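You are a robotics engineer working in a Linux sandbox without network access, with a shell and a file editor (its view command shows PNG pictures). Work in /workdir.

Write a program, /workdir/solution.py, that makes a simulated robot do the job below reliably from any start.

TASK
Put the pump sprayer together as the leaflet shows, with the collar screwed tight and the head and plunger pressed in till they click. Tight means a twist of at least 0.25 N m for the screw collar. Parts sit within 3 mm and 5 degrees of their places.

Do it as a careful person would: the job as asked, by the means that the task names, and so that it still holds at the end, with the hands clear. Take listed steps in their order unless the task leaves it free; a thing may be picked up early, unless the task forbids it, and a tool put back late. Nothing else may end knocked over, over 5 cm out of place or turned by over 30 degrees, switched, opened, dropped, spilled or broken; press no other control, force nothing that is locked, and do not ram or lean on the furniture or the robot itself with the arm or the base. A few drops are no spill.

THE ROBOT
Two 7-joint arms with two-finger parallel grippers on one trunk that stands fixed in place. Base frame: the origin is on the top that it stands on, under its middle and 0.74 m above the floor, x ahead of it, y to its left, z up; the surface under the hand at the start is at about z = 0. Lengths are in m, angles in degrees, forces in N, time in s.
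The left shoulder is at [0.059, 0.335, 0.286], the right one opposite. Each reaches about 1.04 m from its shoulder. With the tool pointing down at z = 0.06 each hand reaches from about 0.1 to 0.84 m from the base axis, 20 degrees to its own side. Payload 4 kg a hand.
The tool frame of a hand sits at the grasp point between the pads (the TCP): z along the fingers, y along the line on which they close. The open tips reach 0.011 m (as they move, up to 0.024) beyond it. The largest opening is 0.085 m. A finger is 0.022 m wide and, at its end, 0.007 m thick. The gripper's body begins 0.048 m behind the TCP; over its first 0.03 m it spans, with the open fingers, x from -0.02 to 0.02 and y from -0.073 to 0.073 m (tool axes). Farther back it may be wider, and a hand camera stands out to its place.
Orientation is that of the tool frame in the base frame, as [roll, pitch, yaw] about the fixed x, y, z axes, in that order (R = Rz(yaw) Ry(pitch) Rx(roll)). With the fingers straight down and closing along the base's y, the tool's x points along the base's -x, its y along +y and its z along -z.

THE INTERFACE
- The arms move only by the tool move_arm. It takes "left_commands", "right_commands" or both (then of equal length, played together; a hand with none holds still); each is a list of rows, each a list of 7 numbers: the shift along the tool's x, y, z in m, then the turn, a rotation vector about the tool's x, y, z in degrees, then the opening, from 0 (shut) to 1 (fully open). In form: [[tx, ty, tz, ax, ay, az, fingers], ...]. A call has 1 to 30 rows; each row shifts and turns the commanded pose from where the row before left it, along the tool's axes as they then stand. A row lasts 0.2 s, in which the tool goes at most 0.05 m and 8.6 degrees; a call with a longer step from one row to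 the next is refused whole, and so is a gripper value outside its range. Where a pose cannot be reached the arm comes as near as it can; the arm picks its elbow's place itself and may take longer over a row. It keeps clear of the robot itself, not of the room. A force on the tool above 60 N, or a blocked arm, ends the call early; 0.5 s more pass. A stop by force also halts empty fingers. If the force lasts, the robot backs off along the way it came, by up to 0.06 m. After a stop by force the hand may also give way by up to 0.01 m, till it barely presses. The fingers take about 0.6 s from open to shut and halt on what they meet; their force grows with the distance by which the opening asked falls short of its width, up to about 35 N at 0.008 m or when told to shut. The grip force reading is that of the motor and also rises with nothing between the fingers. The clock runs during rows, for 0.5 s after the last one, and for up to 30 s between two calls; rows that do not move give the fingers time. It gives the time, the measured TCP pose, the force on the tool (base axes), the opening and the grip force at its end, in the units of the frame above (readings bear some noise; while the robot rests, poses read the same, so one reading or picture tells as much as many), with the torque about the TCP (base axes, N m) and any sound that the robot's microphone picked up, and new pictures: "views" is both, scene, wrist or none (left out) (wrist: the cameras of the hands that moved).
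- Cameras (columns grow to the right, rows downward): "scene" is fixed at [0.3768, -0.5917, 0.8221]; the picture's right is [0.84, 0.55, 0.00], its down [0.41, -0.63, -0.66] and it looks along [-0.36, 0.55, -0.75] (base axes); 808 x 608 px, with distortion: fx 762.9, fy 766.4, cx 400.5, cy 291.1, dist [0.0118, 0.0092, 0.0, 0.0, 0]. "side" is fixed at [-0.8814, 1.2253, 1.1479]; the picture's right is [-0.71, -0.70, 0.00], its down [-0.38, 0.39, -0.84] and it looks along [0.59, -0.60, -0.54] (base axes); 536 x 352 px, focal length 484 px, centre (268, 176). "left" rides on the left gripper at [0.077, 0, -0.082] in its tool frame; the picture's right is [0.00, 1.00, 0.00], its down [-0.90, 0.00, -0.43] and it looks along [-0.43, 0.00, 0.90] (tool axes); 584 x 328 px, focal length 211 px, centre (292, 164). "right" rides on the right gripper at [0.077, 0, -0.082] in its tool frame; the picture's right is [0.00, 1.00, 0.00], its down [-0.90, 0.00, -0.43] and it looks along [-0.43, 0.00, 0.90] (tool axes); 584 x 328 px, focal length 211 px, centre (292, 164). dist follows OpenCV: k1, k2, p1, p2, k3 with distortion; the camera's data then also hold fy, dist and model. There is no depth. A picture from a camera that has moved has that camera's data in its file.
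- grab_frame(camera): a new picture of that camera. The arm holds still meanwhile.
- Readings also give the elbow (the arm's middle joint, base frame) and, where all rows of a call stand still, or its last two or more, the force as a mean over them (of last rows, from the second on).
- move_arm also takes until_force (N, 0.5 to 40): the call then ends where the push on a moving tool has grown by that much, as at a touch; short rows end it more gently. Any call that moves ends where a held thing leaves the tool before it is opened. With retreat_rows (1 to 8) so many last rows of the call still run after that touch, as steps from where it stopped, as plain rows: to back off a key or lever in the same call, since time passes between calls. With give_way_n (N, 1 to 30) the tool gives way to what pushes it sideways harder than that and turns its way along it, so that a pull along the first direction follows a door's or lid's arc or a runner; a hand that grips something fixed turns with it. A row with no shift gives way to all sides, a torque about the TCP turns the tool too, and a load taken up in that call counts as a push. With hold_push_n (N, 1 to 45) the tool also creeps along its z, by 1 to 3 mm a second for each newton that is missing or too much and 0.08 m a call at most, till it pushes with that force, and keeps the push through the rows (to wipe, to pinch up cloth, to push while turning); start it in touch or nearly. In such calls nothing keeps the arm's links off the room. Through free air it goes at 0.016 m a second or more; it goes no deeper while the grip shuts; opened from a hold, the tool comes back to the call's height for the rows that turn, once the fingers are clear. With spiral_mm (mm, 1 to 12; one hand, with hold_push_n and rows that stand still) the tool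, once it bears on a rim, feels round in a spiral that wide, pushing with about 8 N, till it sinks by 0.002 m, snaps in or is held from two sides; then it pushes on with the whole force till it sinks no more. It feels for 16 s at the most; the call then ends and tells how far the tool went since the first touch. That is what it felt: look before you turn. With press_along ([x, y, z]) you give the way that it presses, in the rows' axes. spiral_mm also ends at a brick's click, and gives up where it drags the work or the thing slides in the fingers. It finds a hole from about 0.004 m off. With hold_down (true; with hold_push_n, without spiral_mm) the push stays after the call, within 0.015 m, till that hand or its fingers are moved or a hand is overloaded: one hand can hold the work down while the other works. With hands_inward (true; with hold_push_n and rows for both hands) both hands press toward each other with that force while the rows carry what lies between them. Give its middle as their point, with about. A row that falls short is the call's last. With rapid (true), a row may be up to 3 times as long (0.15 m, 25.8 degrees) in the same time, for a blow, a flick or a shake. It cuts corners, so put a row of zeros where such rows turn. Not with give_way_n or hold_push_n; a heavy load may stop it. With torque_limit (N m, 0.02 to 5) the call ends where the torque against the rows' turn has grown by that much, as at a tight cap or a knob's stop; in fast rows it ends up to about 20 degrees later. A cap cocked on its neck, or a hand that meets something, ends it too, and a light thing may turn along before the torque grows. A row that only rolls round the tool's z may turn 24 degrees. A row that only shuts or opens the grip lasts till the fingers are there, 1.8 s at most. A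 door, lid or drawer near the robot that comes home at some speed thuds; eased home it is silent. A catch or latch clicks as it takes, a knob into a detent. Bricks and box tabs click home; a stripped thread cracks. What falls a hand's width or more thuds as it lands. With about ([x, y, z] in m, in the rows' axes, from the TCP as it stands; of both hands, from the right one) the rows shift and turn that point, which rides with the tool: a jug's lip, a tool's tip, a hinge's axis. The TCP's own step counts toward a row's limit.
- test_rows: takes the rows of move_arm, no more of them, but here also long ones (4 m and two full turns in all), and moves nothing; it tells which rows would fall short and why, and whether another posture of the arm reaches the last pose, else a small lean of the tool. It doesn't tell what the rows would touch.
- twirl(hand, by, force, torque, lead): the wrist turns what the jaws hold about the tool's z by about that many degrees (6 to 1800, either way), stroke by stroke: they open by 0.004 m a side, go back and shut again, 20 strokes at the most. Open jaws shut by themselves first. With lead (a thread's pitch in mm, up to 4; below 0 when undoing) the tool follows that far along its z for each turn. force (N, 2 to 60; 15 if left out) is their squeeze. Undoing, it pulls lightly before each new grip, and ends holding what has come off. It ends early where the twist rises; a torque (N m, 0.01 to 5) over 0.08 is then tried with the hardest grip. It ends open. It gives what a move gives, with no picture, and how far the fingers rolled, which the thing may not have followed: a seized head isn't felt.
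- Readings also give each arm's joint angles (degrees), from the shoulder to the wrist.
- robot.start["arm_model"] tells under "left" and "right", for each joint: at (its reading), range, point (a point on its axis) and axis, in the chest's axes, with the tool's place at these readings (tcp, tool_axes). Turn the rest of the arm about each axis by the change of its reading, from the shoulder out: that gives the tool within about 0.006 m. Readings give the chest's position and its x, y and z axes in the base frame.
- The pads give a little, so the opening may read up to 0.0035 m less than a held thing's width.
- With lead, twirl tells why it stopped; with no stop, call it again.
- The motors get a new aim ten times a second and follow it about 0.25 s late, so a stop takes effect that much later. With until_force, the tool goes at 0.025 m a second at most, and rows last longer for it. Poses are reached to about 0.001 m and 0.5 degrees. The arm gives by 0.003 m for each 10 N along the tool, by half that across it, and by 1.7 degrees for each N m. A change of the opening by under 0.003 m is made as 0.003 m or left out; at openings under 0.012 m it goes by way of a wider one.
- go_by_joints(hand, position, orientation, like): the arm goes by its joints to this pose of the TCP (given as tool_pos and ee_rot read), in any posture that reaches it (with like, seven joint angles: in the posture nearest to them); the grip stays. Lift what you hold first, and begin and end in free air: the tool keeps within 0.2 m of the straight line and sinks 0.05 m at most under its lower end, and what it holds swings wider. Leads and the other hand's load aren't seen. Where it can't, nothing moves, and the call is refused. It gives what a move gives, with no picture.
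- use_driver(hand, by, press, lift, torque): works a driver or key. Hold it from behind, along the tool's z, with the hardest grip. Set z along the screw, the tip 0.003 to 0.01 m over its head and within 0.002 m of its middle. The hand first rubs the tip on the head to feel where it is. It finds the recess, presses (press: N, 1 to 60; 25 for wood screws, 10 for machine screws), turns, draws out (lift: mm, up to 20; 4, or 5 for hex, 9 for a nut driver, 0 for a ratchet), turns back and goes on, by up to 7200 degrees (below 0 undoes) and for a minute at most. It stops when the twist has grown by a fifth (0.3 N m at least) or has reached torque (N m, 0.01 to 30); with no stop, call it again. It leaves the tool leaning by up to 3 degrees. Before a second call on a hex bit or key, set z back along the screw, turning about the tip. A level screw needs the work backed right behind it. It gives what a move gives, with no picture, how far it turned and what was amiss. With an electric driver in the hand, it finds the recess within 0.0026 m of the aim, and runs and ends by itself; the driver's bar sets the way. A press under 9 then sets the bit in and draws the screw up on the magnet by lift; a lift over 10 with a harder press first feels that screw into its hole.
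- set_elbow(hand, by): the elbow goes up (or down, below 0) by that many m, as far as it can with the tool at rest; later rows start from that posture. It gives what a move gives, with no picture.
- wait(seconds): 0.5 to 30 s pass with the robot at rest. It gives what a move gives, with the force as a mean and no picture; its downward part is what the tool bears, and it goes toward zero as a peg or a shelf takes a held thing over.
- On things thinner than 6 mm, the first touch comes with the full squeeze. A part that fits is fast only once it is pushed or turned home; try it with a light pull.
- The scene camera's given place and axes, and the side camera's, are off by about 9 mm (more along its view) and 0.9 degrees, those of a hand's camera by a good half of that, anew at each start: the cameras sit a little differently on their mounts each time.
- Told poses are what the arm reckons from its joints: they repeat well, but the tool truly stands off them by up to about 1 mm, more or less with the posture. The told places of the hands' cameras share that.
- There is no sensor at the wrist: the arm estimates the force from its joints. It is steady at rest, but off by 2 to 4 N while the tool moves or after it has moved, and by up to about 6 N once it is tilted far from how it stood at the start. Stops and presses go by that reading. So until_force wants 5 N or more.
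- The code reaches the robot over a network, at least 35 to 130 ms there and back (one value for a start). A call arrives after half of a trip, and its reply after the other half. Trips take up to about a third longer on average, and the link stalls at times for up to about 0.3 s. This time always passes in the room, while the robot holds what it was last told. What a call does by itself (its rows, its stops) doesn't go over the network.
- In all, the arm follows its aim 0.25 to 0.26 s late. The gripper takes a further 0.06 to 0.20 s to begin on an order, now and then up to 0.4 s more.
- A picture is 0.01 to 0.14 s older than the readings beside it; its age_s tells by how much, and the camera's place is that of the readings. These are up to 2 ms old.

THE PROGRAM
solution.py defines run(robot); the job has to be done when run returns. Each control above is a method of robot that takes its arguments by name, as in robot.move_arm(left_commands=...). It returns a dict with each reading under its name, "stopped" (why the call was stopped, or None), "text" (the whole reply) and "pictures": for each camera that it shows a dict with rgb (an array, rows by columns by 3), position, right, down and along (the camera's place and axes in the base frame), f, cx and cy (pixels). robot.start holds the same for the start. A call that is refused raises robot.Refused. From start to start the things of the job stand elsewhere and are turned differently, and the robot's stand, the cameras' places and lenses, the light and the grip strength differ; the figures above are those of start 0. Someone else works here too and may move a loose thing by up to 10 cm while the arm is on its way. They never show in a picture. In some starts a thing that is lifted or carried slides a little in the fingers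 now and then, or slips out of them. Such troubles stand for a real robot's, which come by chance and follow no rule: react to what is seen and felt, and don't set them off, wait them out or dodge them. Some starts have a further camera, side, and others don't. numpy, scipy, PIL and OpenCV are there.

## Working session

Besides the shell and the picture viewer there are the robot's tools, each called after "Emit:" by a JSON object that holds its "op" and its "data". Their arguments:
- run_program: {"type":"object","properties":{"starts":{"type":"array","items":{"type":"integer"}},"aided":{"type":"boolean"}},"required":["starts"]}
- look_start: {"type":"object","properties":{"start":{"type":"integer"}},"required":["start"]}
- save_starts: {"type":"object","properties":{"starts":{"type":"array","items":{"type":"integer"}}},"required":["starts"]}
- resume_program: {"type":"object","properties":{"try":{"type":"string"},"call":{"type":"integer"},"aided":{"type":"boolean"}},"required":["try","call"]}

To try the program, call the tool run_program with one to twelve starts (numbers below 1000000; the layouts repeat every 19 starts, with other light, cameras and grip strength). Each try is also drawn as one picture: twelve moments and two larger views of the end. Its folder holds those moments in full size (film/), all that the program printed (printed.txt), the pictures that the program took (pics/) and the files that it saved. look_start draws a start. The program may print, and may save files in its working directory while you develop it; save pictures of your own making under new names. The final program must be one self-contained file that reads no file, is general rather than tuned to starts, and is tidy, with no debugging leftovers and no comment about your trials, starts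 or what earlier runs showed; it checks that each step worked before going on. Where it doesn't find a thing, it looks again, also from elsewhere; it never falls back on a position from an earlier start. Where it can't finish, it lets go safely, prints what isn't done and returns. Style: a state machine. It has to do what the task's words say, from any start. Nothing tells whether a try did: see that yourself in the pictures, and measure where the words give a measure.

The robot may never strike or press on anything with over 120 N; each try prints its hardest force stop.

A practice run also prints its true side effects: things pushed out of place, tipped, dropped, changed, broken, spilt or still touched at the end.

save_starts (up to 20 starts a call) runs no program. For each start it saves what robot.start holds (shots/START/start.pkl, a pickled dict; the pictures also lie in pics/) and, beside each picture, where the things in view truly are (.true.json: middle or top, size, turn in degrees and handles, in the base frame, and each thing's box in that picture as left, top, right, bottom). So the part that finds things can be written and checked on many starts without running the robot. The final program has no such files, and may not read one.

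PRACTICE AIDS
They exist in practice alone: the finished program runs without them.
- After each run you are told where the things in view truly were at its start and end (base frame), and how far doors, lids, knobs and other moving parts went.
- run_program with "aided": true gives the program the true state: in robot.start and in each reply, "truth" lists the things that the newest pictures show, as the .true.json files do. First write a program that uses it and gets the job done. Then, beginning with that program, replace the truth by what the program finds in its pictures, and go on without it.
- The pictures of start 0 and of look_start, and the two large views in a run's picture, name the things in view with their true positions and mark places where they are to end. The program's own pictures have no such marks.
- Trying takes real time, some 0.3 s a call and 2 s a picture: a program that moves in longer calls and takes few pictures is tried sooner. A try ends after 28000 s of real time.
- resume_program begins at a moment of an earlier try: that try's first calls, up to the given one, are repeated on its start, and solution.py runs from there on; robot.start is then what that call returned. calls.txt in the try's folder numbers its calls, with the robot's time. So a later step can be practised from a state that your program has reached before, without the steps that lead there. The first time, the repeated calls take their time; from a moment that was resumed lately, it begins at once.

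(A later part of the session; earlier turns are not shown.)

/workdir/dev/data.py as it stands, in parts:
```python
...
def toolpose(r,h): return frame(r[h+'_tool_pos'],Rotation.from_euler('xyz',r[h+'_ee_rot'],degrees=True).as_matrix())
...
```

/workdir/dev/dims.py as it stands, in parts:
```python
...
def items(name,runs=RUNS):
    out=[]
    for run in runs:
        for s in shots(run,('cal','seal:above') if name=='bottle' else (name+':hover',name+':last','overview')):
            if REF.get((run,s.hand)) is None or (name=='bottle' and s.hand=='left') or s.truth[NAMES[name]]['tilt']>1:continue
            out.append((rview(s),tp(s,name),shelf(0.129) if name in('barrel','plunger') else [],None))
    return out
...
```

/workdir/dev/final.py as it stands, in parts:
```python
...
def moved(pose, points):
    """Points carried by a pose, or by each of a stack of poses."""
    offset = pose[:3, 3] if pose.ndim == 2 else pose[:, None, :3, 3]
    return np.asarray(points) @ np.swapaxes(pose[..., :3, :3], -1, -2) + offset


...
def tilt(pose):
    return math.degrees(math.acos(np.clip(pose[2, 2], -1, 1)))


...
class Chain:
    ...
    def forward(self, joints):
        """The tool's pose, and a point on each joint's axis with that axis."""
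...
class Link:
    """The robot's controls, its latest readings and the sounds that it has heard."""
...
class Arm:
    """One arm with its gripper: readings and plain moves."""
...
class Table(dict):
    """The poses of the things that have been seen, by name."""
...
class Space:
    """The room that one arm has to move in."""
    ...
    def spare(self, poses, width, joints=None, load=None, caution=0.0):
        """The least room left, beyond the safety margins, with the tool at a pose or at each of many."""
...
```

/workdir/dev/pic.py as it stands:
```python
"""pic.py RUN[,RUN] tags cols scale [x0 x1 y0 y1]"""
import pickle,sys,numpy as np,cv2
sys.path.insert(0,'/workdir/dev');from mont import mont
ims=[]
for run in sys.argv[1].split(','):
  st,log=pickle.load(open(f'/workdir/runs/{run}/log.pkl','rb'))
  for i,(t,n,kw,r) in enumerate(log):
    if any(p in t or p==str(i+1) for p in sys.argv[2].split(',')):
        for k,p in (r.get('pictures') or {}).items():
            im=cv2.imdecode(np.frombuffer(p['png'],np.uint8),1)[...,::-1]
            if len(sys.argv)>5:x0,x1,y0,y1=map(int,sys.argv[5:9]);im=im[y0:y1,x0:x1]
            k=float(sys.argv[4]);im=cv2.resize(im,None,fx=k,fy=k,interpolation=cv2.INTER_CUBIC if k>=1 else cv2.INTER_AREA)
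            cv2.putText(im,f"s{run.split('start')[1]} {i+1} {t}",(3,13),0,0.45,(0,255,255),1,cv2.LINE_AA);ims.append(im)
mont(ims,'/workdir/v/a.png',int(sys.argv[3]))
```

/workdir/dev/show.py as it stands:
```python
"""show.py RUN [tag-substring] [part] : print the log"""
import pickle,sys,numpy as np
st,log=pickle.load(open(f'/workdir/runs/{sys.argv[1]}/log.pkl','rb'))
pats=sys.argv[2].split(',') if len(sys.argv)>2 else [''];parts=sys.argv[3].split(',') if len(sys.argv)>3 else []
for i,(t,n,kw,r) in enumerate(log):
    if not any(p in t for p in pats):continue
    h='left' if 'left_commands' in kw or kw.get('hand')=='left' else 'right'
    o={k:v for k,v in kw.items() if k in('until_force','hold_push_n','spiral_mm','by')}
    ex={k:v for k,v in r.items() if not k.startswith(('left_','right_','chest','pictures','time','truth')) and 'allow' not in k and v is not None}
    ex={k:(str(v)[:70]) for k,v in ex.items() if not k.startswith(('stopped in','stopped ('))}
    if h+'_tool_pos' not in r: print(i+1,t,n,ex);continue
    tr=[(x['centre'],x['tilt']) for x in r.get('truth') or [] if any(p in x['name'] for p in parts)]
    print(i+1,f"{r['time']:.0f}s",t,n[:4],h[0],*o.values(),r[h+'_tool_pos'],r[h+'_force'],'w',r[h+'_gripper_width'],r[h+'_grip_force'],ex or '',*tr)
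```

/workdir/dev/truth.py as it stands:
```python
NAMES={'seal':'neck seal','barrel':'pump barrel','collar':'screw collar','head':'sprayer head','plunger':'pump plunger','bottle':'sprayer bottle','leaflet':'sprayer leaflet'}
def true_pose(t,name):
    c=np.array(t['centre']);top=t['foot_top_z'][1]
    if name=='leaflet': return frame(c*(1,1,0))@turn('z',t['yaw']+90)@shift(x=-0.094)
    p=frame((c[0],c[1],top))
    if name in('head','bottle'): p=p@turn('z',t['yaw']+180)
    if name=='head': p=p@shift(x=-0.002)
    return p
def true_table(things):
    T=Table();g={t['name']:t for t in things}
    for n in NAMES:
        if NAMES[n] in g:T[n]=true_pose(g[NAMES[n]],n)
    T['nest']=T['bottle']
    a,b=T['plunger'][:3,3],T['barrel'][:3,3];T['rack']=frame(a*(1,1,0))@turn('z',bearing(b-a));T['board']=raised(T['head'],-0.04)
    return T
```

```bash
cd /workdir; cat > dev/notes.py <<'E'
"""notes.py RUN [from [to]] : states with estimates against the truth"""
exec(open('/workdir/dev/data.py').read())
def load(run):
    st,log=pickle.load(open(f'/workdir/runs/{run}/log.pkl','rb'));N=pickle.load(open(f'/workdir/runs/{run}/notes.pkl','rb'));return st,log,N
def truth_at(st,log,i):
    truth={t['name']:t for t in st.get('truth') or []}
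    for t,n,kw,r in log[:i]:
        if n!='test_rows':truth.update({x['name']:x for x in r.get('truth') or []})
    return truth
SIZE={'seal':0.012,'barrel':0.156,'collar':0.022,'head':0.031,'plunger':0.118}
def centre(name,pose): return moved(pose,(0.002*(name=='head'),0,-SIZE[name]/2))
if __name__=='__main__':
    st,log,N=load(sys.argv[1]);a=int(sys.argv[2]) if len(sys.argv)>2 else 0;b=int(sys.argv[3]) if len(sys.argv)>3 else 10**6
    for n in N:
        if not a<=n['i']<=b:continue
        tr=truth_at(st,log,n['i']).get(NAMES[n['part']]);o=''
        r=[x[3] for x in log[:n['i']] if 'left_tool_pos' in x[3]][-1]
        pose=toolpose(r,n['arm'])@n['grip'] if n['grip'] is not None else n['table'].get(n['part'])
        if pose is not None:
            o='est %s t%.0f'%(centre(n['part'],pose).round(3),tilt(pose))
            if tr and n['state'] not in('fit','tighten','press','take'):o+=' err %s t%d'%(((centre(n['part'],pose)-tr['centre'])*1e3).round(1),tr['tilt'])
        print(n['i'],'%.0fs'%n['time'],'cpu%.0f'%n['cpu'],n['arm'][0],n['part'],n['state'],o,*[s[1] for s in n['scores']],(n['err'] or '')[:60])
E
python dev/notes.py 017_start103; python dev/notes.py 017_start100 0 125;
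```

```text
20 48s cpu21 l seal survey est [0.077 0.244 0.006] t0 err [-4.  0.  0.] t0 0.78 0.51 0.42 1.0 0.96 0.79 0.82 0.66 
37 112s cpu5 r seal calibrate_other_hand est [0.081 0.245 0.006] t0 err [0. 1. 0.] t0 
48 144s cpu1 r seal approach est [0.081 0.245 0.006] t0 err [0.3 1.2 0. ] t0 
53 151s cpu0 r seal take est [0.082 0.245 0.045] t1 
56 156s cpu0 r seal carry est [ 0.211 -0.     0.16 ] t0 err [ 0.8 -0.3 -0. ] t0 
61 162s cpu0 r seal fit est [0.211 0.001 0.135] t0 
66 177s cpu0 r seal check est [0.211 0.    0.131] t13 err [ 0.9  0.5 -1.3] t13 0.75 
74 193s cpu0 r seal press est [0.211 0.    0.131] t13 
79 207s cpu0 r seal check est [ 0.211 -0.     0.126] t0 err [ 1.  -0.  -0.7] t0 0.79 
83 216s cpu1 r barrel approach est [0.231 0.27  0.092] t0 err [1.2 0.3 0. ] t0 
88 224s cpu0 r barrel take est [0.232 0.271 0.226] t0 
92 230s cpu1 r barrel carry est [ 0.211 -0.001  0.235] t0 err [ 1.  -0.4 -1.3] t0 0.6 
98 242s cpu0 r barrel fit est [0.212 0.001 0.094] t0 
103 253s cpu1 r barrel check est [0.212 0.001 0.095] t0 err [-0.2  0.  -0.4] t0 0.78 
114 280s cpu1 l collar approach est [ 0.088 -0.196  0.011] t0 err [-1.   1.1  0. ] t0 
119 287s cpu0 l collar take est [ 0.088 -0.195  0.05 ] t0 
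123 292s cpu1 l collar carry est [0.211 0.001 0.208] t2 err [-0.5  0.8 -0.7] t0 0.79 
130 301s cpu0 l collar fit est [0.21  0.    0.139] t0 
135 309s cpu1 l collar check est [0.21  0.    0.138] t0 err [-0.5  0.4 -0.6] t0 0.9 
144 413s cpu0 l collar tighten est [0.21  0.    0.138] t0 
149 423s cpu0 l collar check est [0.209 0.    0.129] t0 err [-0.8  0.2 -1.2] t0 0.92 
153 432s cpu0 l head approach est [ 0.248 -0.248  0.024] t0 err [-1.6 -0.1 -0.5] t0 
158 439s cpu0 l head take est [ 0.249 -0.248  0.074] t0 
161 443s cpu1 l head carry est [0.21  0.004 0.213] t0 err [-1.4 -0.4 -0.1] t0 0.85 
167 453s cpu0 l head fit est [0.21  0.002 0.154] t1 
172 463s cpu2 l head check est [0.21  0.003 0.156] t1 err [-1.1  0.7 -1.5] t2 0.8 
176 474s cpu1 l plunger approach est [0.229 0.21  0.099] t0 err [-1.   0.2  0. ] t0 
181 481s cpu0 l plunger take est [0.229 0.21  0.209] t0 
183 484s cpu0 l plunger carry est [0.21  0.002 0.256] t1 err [-1.4  0.6 -0.7] t0 0.81 
189 496s cpu0 l plunger fit est [0.21  0.    0.141] t0 
194 507s cpu0 l plunger check est [0.21  0.    0.142] t0 err [-0.9  0.5  0.3] t0 1.04 
196 514s cpu0 l plunger finish est [0.21  0.    0.142] t0 err [-0.9  0.5  0.3] t0 
20 49s cpu20 l seal survey est [0.031 0.084 0.006] t0 err [-1.   0.4  0. ] t0 0.67 0.65 0.44 0.98 0.96 0.79 0.81 0.57 
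35 109s cpu4 r seal calibrate_other_hand est [0.032 0.084 0.006] t0 err [ 0.4 -0.2  0. ] t0 
46 137s cpu1 r seal approach est [0.032 0.084 0.006] t0 err [ 0.2 -0.3  0. ] t0 
51 144s cpu0 r seal take est [0.032 0.083 0.045] t0 
53 147s cpu0 r seal carry est [0.21 0.   0.16] t0 err [-0.1  0.  -0.3] t1 
58 153s cpu0 r seal fit est [ 0.21  -0.001  0.131] t0 
63 166s cpu0 r seal check est [ 0.21  -0.     0.126] t0 err [-0.  -0.3 -1.3] t0 0.74 
67 175s cpu1 r barrel approach est [0.23  0.27  0.092] t0 err [-0.4  0.1  0. ] t0 
72 182s cpu0 r barrel take est [0.23  0.27  0.226] t0 
76 189s cpu1 r barrel carry est [ 0.21  -0.     0.236] t0 err [ 0.  -0.  -0.5] t0 0.63 
82 200s cpu0 r barrel fit est [ 0.21  -0.     0.095] t0 
87 212s cpu1 r barrel check est [ 0.209 -0.001  0.094] t0 err [-0.5  0.3 -0.9] t0 0.82 
96 239s cpu1 l collar approach est [ 0.071 -0.177  0.011] t0 err [-0.9  0.1  0. ] t0 a move was cut short: stopped (left hand): the force on the 
98 241s cpu0 l collar recover est [ 0.071 -0.177  0.011] t0 err [-0.9  0.1  0. ] t0 
104 259s cpu1 l collar search est [ 0.071 -0.177  0.011] t0 err [-0.9  0.1  0. ] t0 0.04 
109 269s cpu1 l collar approach est [ 0.071 -0.177  0.011] t0 err [-0.9  0.1  0. ] t0 the barrel is not as it was left
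111 271s cpu0 l collar recover est [ 0.071 -0.177  0.011] t0 err [-0.9  0.1  0. ] t0 
117 292s cpu1 l collar search est [ 0.071 -0.177  0.011] t0 err [-0.9  0.1  0. ] t0 0.1 
122 302s cpu1 l collar approach est [ 0.071 -0.177  0.011] t0 err [-0.9  0.1  0. ] t0 the barrel is not as it was left
124 305s cpu0 l collar recover est [ 0.071 -0.177  0.011] t0 err [-0.9  0.1  0. ] t0 
```

```bash
cd /workdir; python dev/notes.py 017_start101 0 200
```

```text
20 50s cpu21 l seal survey est [0.094 0.064 0.006] t0 err [-0.8 -2.4  0. ] t0 0.69 0.71 0.41 1.0 0.92 0.75 0.82 0.57 
36 111s cpu4 r seal calibrate_other_hand est [0.094 0.065 0.006] t0 err [-0.6 -0.7  0. ] t0 
47 140s cpu1 r seal approach est [0.094 0.065 0.006] t0 err [-0.7 -0.8  0. ] t0 
52 146s cpu0 r seal take est [0.094 0.066 0.046] t0 
55 150s cpu0 r seal carry est [0.21  0.    0.159] t0 err [-0.5  0.4 -0.4] t0 
60 156s cpu0 r seal fit est [ 0.21  -0.     0.132] t0 
65 172s cpu0 r seal check est [ 0.21  -0.001  0.126] t0 err [-0.3 -0.2 -0.7] t0 0.88 
70 182s cpu1 r barrel approach est [0.23  0.27  0.092] t0 err [-0.3  0.1  0. ] t0 
75 190s cpu0 r barrel take est [0.23  0.27  0.227] t0 
79 196s cpu1 r barrel carry est [ 0.209 -0.001  0.236] t0 err [0.3 0.5 0.1] t0 0.71 
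85 208s cpu0 r barrel fit est [ 0.21  -0.002  0.095] t0 
90 219s cpu1 r barrel check est [ 0.21  -0.002  0.095] t0 err [-0.4  0.  -0.4] t0 0.82 
100 250s cpu1 l collar approach est [ 0.102 -0.151  0.011] t0 err [-0.5 -0.3  0. ] t0 
105 256s cpu0 l collar take est [ 0.103 -0.151  0.051] t0 
109 261s cpu0 l collar carry est [ 0.21  -0.002  0.208] t1 err [-0.1  0.  -0.7] t0 0.82 
116 269s cpu0 l collar fit est [ 0.21  -0.002  0.135] t0 
121 280s cpu1 l collar check est [ 0.21  -0.002  0.13 ] t0 err [-0.1 -0.  -0.4] t0 0.88 
132 537s cpu0 l collar tighten est [ 0.21  -0.002  0.13 ] t0 
138 549s cpu1 l collar check est [0.21  0.001 0.13 ] t0 err [ 0.3 -0.2 -0.5] t0 0.79 
150 806s cpu0 l collar tighten est [0.21  0.001 0.13 ] t0 
156 819s cpu1 l collar check est [0.209 0.001 0.129] t0 err [-0.1 -0.6 -0.7] t0 0.77 
168 1074s cpu0 l collar tighten est [0.209 0.001 0.129] t0 
174 1086s cpu1 l collar check est [0.21  0.001 0.129] t0 err [-0.5 -1.  -1.2] t0 0.84 
186 1344s cpu0 l collar tighten est [0.21  0.001 0.129] t0 
192 1356s cpu1 l collar check est [0.211 0.    0.13 ] t0 err [ 0.2 -0.7  0.1] t0 0.82 
```

```bash
cd /workdir; python dev/show.py 017_start100 "" | sed -n 86,97p | cut -c1-200; python - <<'E'
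exec(open('/workdir/dev/notes.py').read().split("if __name__")[0])
st,log,N=load('017_start100')
for i in (92,93,94,95):print(log[i][1:3],log[i][3].get('left_joint angles'),log[i][3].get('left_ee_rot'))
E
python dev/show.py 017_start101 "" collar,barrel | sed -n 109,133p | cut -c1-330
```

```text
86 211s barrel:check move r [0.2099, -0.0002, 0.2178] [1.1, 1.0, 0.4] w 0.0853 0.0 
87 212s barrel:check move r [0.2099, -0.0001, 0.2179] [0.8, 0.8, 0.1] w 0.0853 0.0 
88 221s collar:approach go_b r [0.2999, -0.5997, 0.38] [-0.7, 0.5, -0.5] w 0.0853 0.1 
89 222s collar:approach move l [0.2999, 0.6, 0.3798] [1.3, 1.1, 1.2] w 0.0853 0.0 
90 228s collar:approach go_b l [0.2095, -0.0003, 0.217] [0.2, 1.0, 0.0] w 0.0853 0.0 
91 229s collar:approach move l [0.2098, -0.0002, 0.217] [0.2, 0.9, 0.2] w 0.0853 0.0 
92 232s collar:approach move l [0.2092, -0.0007, 0.2172] [-1.0, 0.9, -0.1] w 0.0853 0.0 
93 233s collar:approach move l [0.2095, -0.0005, 0.2174] [-0.9, 1.0, 0.2] w 0.0853 0.0 
94 234s collar:approach move l [0.2095, -0.0005, 0.2173] [-0.9, 0.9, 0.1] w 0.0744 0.1 
95 235s collar:approach move l [0.2094, 0.0002, 0.3167] [2.5, 0.3, -0.8] w 0.0744 0.1 
96 239s collar:approach go_b l [0.2073, -0.0775, 0.1751] [0.4, 0.4, 11.8] w 0.076 5.9 {'stopped': 'stopped (left hand): the force on the tool passed its limit at 74 N (t', 'stops so far': '1, the hard
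97 240s collar:recover move l [0.207, -0.0773, 0.1759] [1.1, 4.1, 14.7] w 0.076 7.3 {'stops so far': '1, the hardest at 74 N'}
('move_arm', {'left_commands': [[0.0, 0.0, 0.0, 0.0, 0.0, 0.0, 1.0]], 'views': 'wrist'}) [123.0, 42.0, 95.8, 110.9, -43.1, 78.5, -38.1] [179.9, 0.2, 23.6]
('move_arm', {'left_commands': [[0.0, 0.0, 0.0, 0.0, 0.0, 0.0, 0.8705882352941176], [0.0, 0.0, 0.0, 0.0, 0.0, 0.0, 0.8705882352941176]]}) [123.0, 42.0, 95.8, 110.9, -43.1, 78.5, -38.1] [179.9, 0.2, 23.6]
('move_arm', {'left_commands': [[-0.00015883028014441474, -1.4655162662225982e-05, -0.03314303767635823, -0.006336851802444969, -0.027543130822075792, 0.02166125434835751, 0.8705882352941176], [-0.000174767562796626, -1.0926522419955477e-05, -0.033142958907711996, -0.006336851802444969, -0.027543130822075792, 0.02166125434835751, 0.8705882352941176], [-0.00019070339485499025, -7.1918663574947455e-06, -0.03314287206535416, -0.006336851802444969, -0.027543130822075792, 0.02166125434835751, 0.8705882352941176]]}) [127.0, 36.4, 103.9, 98.1, -35.2, 91.4, -44.7] [179.8, 0.0, 23.7]
('go_by_joints', {'hand': 'left', 'position': [0.07112559984851902, -0.17693493949772762, 0.08539056519796709], 'orientation': [180.0, 0.0, -45.00000000000003], 'like': [88.59476260787574, 40.547646771163066, 2.988787742387853e-06, 91.4656041317697, -0.0009623926212442951, 47.99504437899387, -43.59859504852458]}) [103.3, 39.5, 41.6, 87.5, -9.9, 74.1, -45.5] [-160.6, -3.8, -17.4]
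109 261s collar:carry move l [0.21, -0.0032, 0.2237] [1.0, -1.1, 0.4] w 0.0524 31.9  ([0.21, -0.002, 0.095], 0) ([0.21, -0.002, 0.209], 0)
110 262s collar:fit move l [0.2101, -0.0033, 0.2111] [0.1, -0.5, -0.7] w 0.0524 31.6  ([0.21, -0.002, 0.095], 0) ([0.21, -0.002, 0.197], 1)
111 263s collar:fit move l 7 [0.2104, -0.0033, 0.2033] [-0.1, -1.1, -0.3] w 0.0524 32.0  ([0.21, -0.002, 0.095], 0) ([0.21, -0.002, 0.189], 1)
112 264s collar:fit move l 7 [0.2101, -0.0035, 0.1845] [0.5, -0.8, 0.9] w 0.0524 31.6  ([0.21, -0.002, 0.095], 0) ([0.21, -0.003, 0.17], 1)
113 266s collar:fit move l 7 [0.2103, -0.0037, 0.1671] [-0.5, -0.6, 1.2] w 0.0524 31.8  ([0.21, -0.002, 0.095], 0) ([0.21, -0.003, 0.153], 1)
114 267s collar:fit move l 7 [0.2098, -0.0033, 0.1509] [0.5, -0.4, 1.0] w 0.0524 31.5  ([0.21, -0.002, 0.095], 0) ([0.21, -0.003, 0.137], 6)
115 268s collar:fit move l [0.21, -0.0032, 0.1507] [0.9, -0.1, 1.1] w 0.0745 0.1  ([0.21, -0.002, 0.095], 0) ([0.21, -0.002, 0.13], 0)
116 269s collar:fit move l [0.2107, -0.0032, 0.2112] [-1.0, 0.0, -0.3] w 0.0745 0.1  ([0.21, -0.002, 0.095], 0) ([0.21, -0.002, 0.13], 0)
117 271s collar:check move l [0.2107, -0.0033, 0.2111] [-1.0, -0.1, -0.3] w 0.0851 0.0  ([0.21, -0.002, 0.095], 0) ([0.21, -0.002, 0.13], 0)
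118 276s collar:check go_b l [0.2101, -0.0003, 0.2176] [0.6, -1.2, 0.1] w 0.0851 0.1  ([0.21, -0.002, 0.095], 0) ([0.21, -0.002, 0.13], 0)
119 276s collar:check move l [0.2101, -0.0003, 0.2177] [0.7, -1.3, 0.2] w 0.0851 0.1  ([0.21, -0.002, 0.095], 0) ([0.21, -0.002, 0.13], 0)
120 279s collar:check move l [0.2101, -0.0003, 0.2173] [0.8, -0.8, 0.5] w 0.0851 0.1  ([0.21, -0.002, 0.095], 0) ([0.21, -0.002, 0.13], 0)
121 280s collar:check move l [0.2101, 0.0001, 0.2171] [0.9, -0.9, 0.6] w 0.0851 0.1  ([0.21, -0.002, 0.095], 0) ([0.21, -0.002, 0.13], 0)
122 282s collar:tighten move l [0.2101, 0.0001, 0.2171] [1.1, -0.8, 0.5] w 0.0745 0.2  ([0.21, -0.002, 0.095], 0) ([0.21, -0.002, 0.13], 0)
123 283s collar:tighten move l [0.2103, -0.0003, 0.3174] [-0.4, -0.5, -1.5] w 0.0745 0.1  ([0.21, -0.002, 0.095], 0) ([0.21, -0.002, 0.13], 0)
124 289s collar:tighten go_b l [0.2096, -0.0019, 0.2039] [0.2, 0.3, -0.3] w 0.0745 0.1  ([0.21, -0.002, 0.095], 0) ([0.21, -0.002, 0.13], 0)
125 290s collar:tighten move l [0.21, -0.0027, 0.1687] [0.1, -1.7, 1.5] w 0.0745 0.1  ([0.21, -0.002, 0.095], 0) ([0.21, -0.002, 0.13], 0)
126 291s collar:tighten move l 10 [0.21, -0.0012, 0.1434] [0.5, 1.0, -0.9] w 0.0745 0.2  ([0.21, -0.002, 0.095], 0) ([0.21, -0.002, 0.13], 0)
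127 356s collar:tighten twir l 1500 [0.2094, -0.0001, 0.1436] [1.4, -0.3, -0.4] w 0.0644 0.1 {'fingers rolled': '950.0', 'strokes': '6'} ([0.21, 0.0, 0.095], 0) ([0.21, 0.001, 0.13], 0)
128 415s collar:tighten twir l 1500 [0.2104, -0.0002, 0.1434] [0.1, -0.1, -1.2] w 0.0644 0.1 {'fingers rolled': '720.0', 'strokes': '5'} ([0.21, 0.001, 0.095], 0) ([0.211, 0.001, 0.13], 0)
129 475s collar:tighten twir l 1500 [0.2115, 0.0007, 0.1434] [0.4, 0.2, -0.3] w 0.0644 0.0 {'fingers rolled': '720.0', 'strokes': '5'} ([0.211, 0.0, 0.095], 0) ([0.211, 0.001, 0.13], 0)
130 534s collar:tighten twir l 1500 [0.2099, -0.0001, 0.1443] [1.5, 0.2, 0.7] w 0.0644 0.1 {'fingers rolled': '720.0', 'strokes': '5'} ([0.21, 0.001, 0.095], 0) ([0.21, 0.001, 0.13], 0)
131 536s collar:tighten move l [0.2099, 0.0, 0.1443] [1.5, 0.3, 0.6] w 0.0745 0.1  ([0.21, 0.001, 0.095], 0) ([0.21, 0.001, 0.13], 0)
132 537s collar:tighten move l [0.2097, 0.0007, 0.2043] [0.4, -0.5, -1.4] w 0.0745 0.2  ([0.21, 0.001, 0.095], 0) ([0.21, 0.001, 0.13], 0)
133 538s collar:check move l [0.2096, 0.0007, 0.2041] [0.5, -0.6, -1.5] w 0.0851 0.1  ([0.21, 0.001, 0.095], 0) ([0.21, 0.001, 0.13], 0)
```

```bash
cd /workdir; cat > /tmp/j.py <<'E'
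exec(open('/workdir/dev/notes.py').read().split("if __name__")[0])
for run in ('017_start100','017_start101','017_start102','017_start103'):
    st,log,N=load(run);last={h:np.array(st[h+'_joint angles']) for h in('left','right')};print(run)
    for i,(t,n,kw,r) in enumerate(log[:200]):
        if 'left_tool_pos' not in r:print(i+1,t,n,r);continue
        for h in last:
            j=np.array(r[h+'_joint angles'])
            if n=='go_by_joints' and kw['hand']==h and np.abs(j-kw['like']).max()>4:print(i+1,t,h,'from',last[h],'like',np.round(kw['like']),'got',j,np.round(kw['position'],3))
            elif n!='go_by_joints' and abs(j[2]-last[h][2])>6:print(i+1,t,h,n,'from',last[h],'got',j)
            last[h]=j
E
python /tmp/j.py | cut -c1-230 | head -60
```

```text
017_start100
3 seal:survey right from [ 24.2  11.8 -18.7  80.4   3.9  88.3 137.4] like [-49.   6.   0.  86.   0.  87.   4.] got [-44.5   6.4   4.9  86.2  -0.7  87.5   4.3] [ 0.3  -0.6   0.38]
10 seal:survey left move_arm from [  65.5    8.8    0.1   94.4    0.    76.9 -118.9] got [ 10.5  30.7 -86.4  93.1  30.8  85.4 -32.7]
12 seal:survey left move_arm from [ 10.5  30.6 -86.3  93.1  30.7  85.3 -32.8] got [  19.4   56.9 -115.8   93.4   53.2  109.    59.2]
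15 seal:survey left from [  19.4   56.7 -115.6   93.3   53.1  109.    59. ] like [ 65.  16.   0. 110.  -0.  55. 121.] got [ 61.7  15.7  -4.6 109.6   1.6  54.7 119.3] [ 0.213 -0.006  0.2  ]
17 seal:survey left move_arm from [ 61.7  15.8  -4.7 109.7   1.6  54.7 119.2] got [120.6  36.   84.6 111.5 -38.6  69.4  44.4]
19 seal:survey left move_arm from [120.3  35.9  84.3 111.5 -38.5  69.4  44.7] got [121.4  42.6  92.3 111.6 -44.3  75.5 -68.8]
25 seal:calibrate_other_hand right move_arm from [  63.8    7.8   -1.9   95.7    0.4   76.6 -119.6] got [  8.8  28.6 -85.9  94.5  28.8  83.9 -30.8]
27 seal:calibrate_other_hand right move_arm from [  9.1  28.5 -85.6  94.2  28.7  84.1 -31. ] got [  18.2   55.6 -115.    94.2   51.6  107.8   59.9]
32 seal:calibrate_other_hand right move_arm from [  63.4   14.9   -2.3  110.8    0.6   54.4 -119.9] got [ 13.4  43.2 -85.8 109.6  45.7  72.8 -47.8]
34 seal:calibrate_other_hand right move_arm from [ 13.5  43.1 -85.7 109.6  45.6  72.8 -47.9] got [  18.8   67.5 -109.6  109.3   61.8   99.3   51.7]
40 seal:approach right move_arm from [ 64.1  17.1  -1.7 113.6   0.7  49.3 -89.7] got [ 15.9  59.7 -97.8 112.2  59.3  85.   27.6]
62 seal:check right move_arm from [ 62.5  16.6  -3.7 112.5   1.5  51.1  89.2] got [121.1  42.2  89.9 114.6 -45.1  71.8 -37.7]
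86 barrel:check right move_arm from [ 65.8  13.1   0.6 109.2  -0.3  57.5  90.9] got [123.   42.   95.8 110.7 -42.8  78.5 -39. ]
88 collar:approach right from [122.9  41.8  95.5 110.6 -42.7  78.5 -38.8] like [-49.   6.   0.  86.   0.  87.   4.] got [-44.9   6.3   4.2  86.3  -0.4  87.4   3.9] [ 0.3  -0.6   0.38]
92 collar:approach left move_arm from [ 65.2  13.4  -0.3 109.    0.2  57.7  90.6] got [123.1  42.2  96.  110.9 -43.2  78.5 -38.4]
95 collar:approach left move_arm from [123.   42.   95.8 110.9 -43.1  78.5 -38.1] got [127.   36.4 103.9  98.1 -35.2  91.4 -44.7]
96 collar:approach left from [127.   36.4 103.9  98.1 -35.2  91.4 -44.7] like [ 89.  41.   0.  91.  -0.  48. -44.] got [103.3  39.5  41.6  87.5  -9.9  74.1 -45.5] [ 0.071 -0.177  0.085]
108 collar:approach left move_arm from [ 66.9  13.3   1.6 108.9  -0.2  58.   91.4] got [123.5  41.9  96.1 110.8 -42.7  78.3 -39. ]
121 collar:approach left move_arm from [ 66.7  13.    1.5 109.2  -0.3  57.5  91.2] got [123.3  41.9  95.8 110.7 -42.6  78.4 -38.9]
134 collar:approach left move_arm from [ 67.9  13.1   3.1 109.   -0.7  57.9  91.7] got [123.1  41.9  95.8 110.6 -42.8  78.6 -38.8]
147 collar:approach left move_arm from [ 66.3  13.2   1.1 108.9  -0.3  57.8  91.1] got [123.3  41.7  96.  110.9 -42.8  78.2 -38.9]
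160 collar:approach left move_arm from [ 66.1  13.2   1.1 109.   -0.4  57.8  91.5] got [123.5  42.   96.  110.8 -42.8  78.2 -38.9]
173 collar:approach left move_arm from [ 66.8  13.3   1.6 108.8  -0.3  58.   91.2] got [123.3  42.1  96.2 110.9 -43.   78.5 -38.4]
186 collar:approach left move_arm from [ 66.1  13.2   0.7 109.    0.   57.8  91.1] got [123.4  42.   95.9 110.7 -42.6  78.3 -38.9]
194 collar:search left from [ 64.5   7.3   0.8  88.9  -0.4  83.8 -63.6] like [ 67.   6.  -0.  90.  -0.  84. 143.] got [ 63.1   6.4  -4.3  89.9   0.5  83.7 142.5] [0.2  0.   0.36]
199 collar:approach left move_arm from [ 65.8  13.4   0.2 108.7   0.2  58.   90.6] got [123.2  41.9  95.9 110.7 -42.7  78.5 -38.9]
017_start101
10 seal:survey left move_arm from [  64.6    7.5   -0.5   96.     0.    76.7 -118.7] got [  8.6  25.8 -82.7  94.6  26.   82.5 -27.6]
12 seal:survey left move_arm from [  8.8  25.7 -82.4  94.7  25.9  82.5 -27.9] got [  16.5   53.2 -112.9   94.6   49.9  105.3   61.9]
17 seal:survey left move_arm from [ 62.9  14.6  -3.  111.2   1.1  54.3 119.6] got [121.7  34.1  84.9 113.1 -37.2  68.   43.8]
19 seal:survey left move_arm from [121.5  34.1  84.6 113.1 -37.   68.1  44.1] got [122.5  42.6  94.1 113.3 -44.3  75.5 -67.3]
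26 seal:calibrate_other_hand right move_arm from [  63.2    7.9   -2.5   95.6    0.5   76.7 -119.7] got [  8.8  28.4 -85.7  94.4  28.7  83.9 -30.9]
28 seal:calibrate_other_hand right move_arm from [  9.1  28.4 -85.4  94.3  28.7  84.  -31.1] got [  18.    55.3 -115.    94.5   51.6  107.6   59.7]
33 seal:calibrate_other_hand right move_arm from [  64.5   14.9   -1.1  110.8    0.5   54.5 -119.9] got [ 13.2  43.3 -85.9 109.6  45.7  72.9 -48.2]
35 seal:calibrate_other_hand right move_arm from [ 13.4  43.2 -85.8 109.5  45.6  72.9 -48.3] got [  18.7   67.3 -109.6  109.6   61.9   99.1   51.5]
41 seal:approach right move_arm from [ 64.3  17.2  -1.4 113.4   0.6  49.6 -89.8] got [ 15.8  59.7 -97.7 112.   59.1  85.1  27.8]
64 seal:check right move_arm from [ 65.1  16.3  -0.1 112.4  -0.3  51.4 -88.8] got [ 15.   55.8 -95.7 111.1  56.1  82.5  30.7]
89 barrel:check right move_arm from [ 64.6  13.3  -0.8 109.    0.   57.8  90.7] got [123.1  42.1  95.9 110.6 -42.8  78.7 -39.1]
95 collar:approach left move_arm from [ 65.8  13.3   0.7 109.   -0.4  57.6  91.5] got [123.2  42.   95.7 110.6 -42.7  78.3 -38.6]
98 collar:approach left move_arm from [123.4  42.   95.8 110.8 -42.7  78.2 -38.7] got [127.2  32.9 105.8  88.2 -31.9  99.6 -48.4]
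120 collar:check left move_arm from [ 63.5  13.4  -2.  109.    0.4  57.6  90.6] got [123.3  42.2  96.1 110.9 -43.   78.3 -38.7]
123 collar:tighten left move_arm from [123.3  42.1  95.9 110.9 -42.9  78.2 -38.5] got [127.1  36.1 103.8  98.  -35.   91.2 -45. ]
127 collar:tighten left twirl from [ 64.   20.4  -2.  115.9   1.1  43.6  -0.3] got [ 16.4  50.4 -82.8 114.4  54.4  69.2 175.5]
132 collar:tighten left move_arm from [ 15.6  50.6 -83.3 114.7  54.4  68.8 175.7] got [ 13.1  52.  -95.6 109.2  51.9  81.5 175.3]
137 collar:check left move_arm from [ 64.4  13.4  -1.1 108.9   0.3  57.7  90.8] got [123.4  38.   91.6 110.8 -39.5  74.5 -42.9]
145 collar:tighten left twirl from [ 65.5  20.    0.2 116.4   0.   43.4   0.9] got [ 16.5  49.5 -82.4 114.7  54.   68.6 175.7]
150 collar:tighten left move_arm from [ 16.6  50.4 -82.3 114.2  53.8  69.3 175.8] got [ 13.9  51.5 -94.2 108.8  51.2  81.6 175.6]
155 collar:check left move_arm from [ 64.5  13.3  -1.1 109.    0.5  57.7  90.5] got [123.6  37.9  91.8 110.9 -39.5  74.3 -42.9]
163 collar:tighten left twirl from [ 64.3  20.1  -1.3 116.4   0.6  43.6   0.5] got [ 15.6  49.5 -82.7 115.4  54.5  67.9 175.1]
168 collar:tighten left move_arm from [ 14.8  50.8 -85.  114.5  54.2  70.1 175.4] got [ 12.5  51.9 -96.7 109.   51.5  82.3 175.3]
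173 collar:check left move_arm from [ 64.4  13.3  -1.4 109.1   0.4  57.6  90.4] got [123.3  37.9  91.5 110.5 -39.4  74.8 -43.3]
181 collar:tighten left twirl from [ 65.5  20.3   0.1 116.    0.3  43.8   0.6] got [ 16.1  50.5 -83.1 115.1  55.2  69.  175.3]
186 collar:tighten left move_arm from [ 16.4  53.5 -85.5 113.5  55.8  73.  175.6] got [ 14.4  54.2 -96.7 108.2  52.9  84.7 175.4]
191 collar:check left move_arm from [ 62.6  13.4  -3.5 109.1   1.1  57.5  89.8] got [123.4  39.3  93.1 110.8 -40.6  75.7 -41.2]
199 collar:tighten left twirl from [ 65.1  20.2  -0.4 116.    0.5  43.9   0. ] got [ 16.7  49.6 -81.9 114.1  53.6  68.7 175.4]
017_start102
3 seal:survey right from [ 18.9   9.8 -22.   83.    3.7  87.8 139.2] like [-49.   6.   0.  86.   0.  87.   4.] got [-44.2   6.3   5.3  86.3  -0.8  87.4   4.6] [ 0.3  -0.6   0.38]
10 seal:survey left move_arm from [  65.8    8.5    1.2   94.8   -0.1   76.7 -120.1] got [  9.4  30.1 -86.2  93.3  30.3  85.1 -33.2]
12 seal:survey left move_arm from [  9.5  30.1 -86.1  93.3  30.2  85.1 -33.3] got [  18.5   56.6 -115.6   93.6   52.9  108.8   58.5]
```

```bash
cd /workdir; cat > /tmp/j2.py <<'E'
exec(open('/workdir/dev/notes.py').read().split("if __name__")[0])
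st,log,N=load('017_start100')
class R_: start=st
link=Link(R_);arms=[Arm(link,h) for h in('left','right')];link.readings=log[94][3];a=arms[0]
T=Table([n for n in N if n['i']==96][0]['table']);sp=Space(a,arms[1],arms[1].joints,T)
e=np.radians(log[95][2]['like'])
for j in np.linspace(a.joints,e,16):
    p=a.chain.forward(j)[0];print(np.degrees(j).round(),p[:3,3].round(3),Rotation.from_matrix(p[:3,:3]).as_euler('xyz',degrees=True).round(),'%.3f'%sp.spare(p,0.074,j,None,0.012))
print(log[95][3]['left_tool_pos'],log[95][3]['left_ee_rot'],log[95][3]['time']-log[94][3]['time'])
print({k:v for k,v in log[95][3].items() if not k.startswith(('right','truth','chest'))})
E
python /tmp/j2.py | cut -c1-900
```

```text
[127.  36. 104.  98. -35.  91. -45.] [0.21  0.    0.316] [180.  -0.  24.] 0.020
[124.  37.  97.  98. -33.  89. -45.] [ 0.215 -0.004  0.296] [-177.   -2.   20.] 0.020
[122.  37.  90.  97. -31.  86. -45.] [ 0.219 -0.009  0.275] [-174.   -4.   16.] 0.020
[119.  37.  83.  97. -28.  83. -44.] [ 0.221 -0.015  0.255] [-172.   -5.   12.] 0.020
[117.  38.  76.  96. -26.  80. -44.] [ 0.223 -0.022  0.236] [-169.   -5.    8.] 0.020
[114.  38.  69.  96. -23.  77. -44.] [ 0.222 -0.031  0.217] [-168.   -6.    3.] 0.020
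[112.  38.  62.  95. -21.  74. -44.] [ 0.22  -0.04   0.198] [-166.   -5.   -2.] 0.004
[109.  38.  55.  95. -19.  71. -44.] [ 0.215 -0.051  0.179] [-165.   -5.   -7.] -0.013
[107.  39.  48.  95. -16.  68. -44.] [ 0.207 -0.063  0.161] [-165.   -4.  -12.] -0.022
[104.  39.  42.  94. -14.  65. -44.] [ 0.197 -0.077  0.144] [-165.   -3.  -17.] -0.012
[101.  39.  35.  94. -12.  62. -44.] [ 0.184 -0.091  0.128] [-166.   -2.  -21.] -0.002
[ 99.  39.  28.  93.  -9.  60. -44.] [ 0.168 -0.107  0.114] [-168.   -2.  -26.] 0.011
[ 96.  40.  21.  93.  -7.  57. -44.] [ 0.148 -0.124  0.102] [-170.   -1.  -31.] 0.020
[ 94.  40.  14.  92.  -5.  54. -44.] [ 0.125 -0.141  0.093] [-173.   -0.  -36.] 0.019
[ 91.  40.   7.  92.  -2.  51. -44.] [ 0.1   -0.159  0.087] [-176.    0.  -41.] 0.019
[ 89.  41.   0.  91.  -0.  48. -44.] [ 0.071 -0.177  0.085] [180.  -0. -45.] 0.014
[0.2073, -0.0775, 0.1751] [-160.6, -3.8, -17.4] 3.5
{'stopped': 'stopped (left hand): the force on the tool passed its limit at 74 N (the readings are from after the stop); the commanded pose is now the measured one', 'time': 238.8, 'left_tool_pos': [0.2073, -0.0775, 0.1751], 'left_ee_rot': [-160.6, -3.8, -17.4], 'left_force': [0.4, 0.4, 11.8], 'left_wrist_torque': [0.54, -0.02, -0.13], 'left_gripper_width': 0.076, 'left_grip_force': 5.9, 'left_joint angles': [103.3, 39.5, 41.6, 87.5, -9.9, 74.1, -45.5], 'left_elbow': [0.0042, 0.065, 0.6079], 'stops so far': '1, the hardest at 74 N', 'stopped (left hand)': 'the force on the tool passed its limit at 74 N (the readings are from after the stop); the commanded pose is now the measured one', 'pictures': {}}
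```

```bash
cd /workdir; python dev/notes.py 017_start102 340 420 | cut -c1-170;  python dev/pic.py 017_start102 plunger:approach 3 1
```

```text
343 954s cpu0 l head take est [ 0.25  -0.248  0.075] t0 
346 958s cpu1 l head carry est [0.211 0.002 0.214] t1 err [ 0.4 -1.1 -0.4] t1 0.89 
352 968s cpu0 l head fit est [0.211 0.    0.152] t1 
357 979s cpu2 l head check est [0.211 0.002 0.156] t1 err [-0.2 -0.  -1.3] t1 0.85 
361 990s cpu1 l plunger approach est [0.231 0.21  0.099] t0 err [ 1.3 -0.1  0. ] t0 it is not where it was last seen
363 992s cpu0 l plunger recover est [0.231 0.21  0.099] t0 err [ 1.3 -0.1  0. ] t0 
369 1012s cpu2 l plunger search est [0.231 0.21  0.099] t0 err [ 1.3 -0.1  0. ] t0 0.04 0.15 
378 1032s cpu1 l plunger approach est [0.231 0.21  0.099] t0 err [ 1.3 -0.1  0. ] t0 it is not where it was last seen
380 1034s cpu0 l plunger recover est [0.231 0.21  0.099] t0 err [ 1.3 -0.1  0. ] t0 
386 1054s cpu2 l plunger search est [0.231 0.21  0.099] t0 err [ 1.3 -0.1  0. ] t0 0.04 0.06 
395 1073s cpu1 l plunger approach est [0.23  0.21  0.099] t0 err [0.2 0.  0. ] t0 
400 1081s cpu0 l plunger take est [0.231 0.21  0.208] t0 
402 1084s cpu1 l plunger carry est [0.21  0.    0.257] t0 err [-0.6 -0.6  0. ] t0 0.86 
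408 1097s cpu0 l plunger fit est [ 0.212 -0.001  0.142] t0 
413 1108s cpu1 l plunger check est [ 0.211 -0.     0.143] t0 err [ 0.  -0.2  0.6] t0 0.51 
414 1114s cpu0 l plunger finish est [ 0.211 -0.     0.143] t0 err [ 0.  -0.2  0.6] t0 
```

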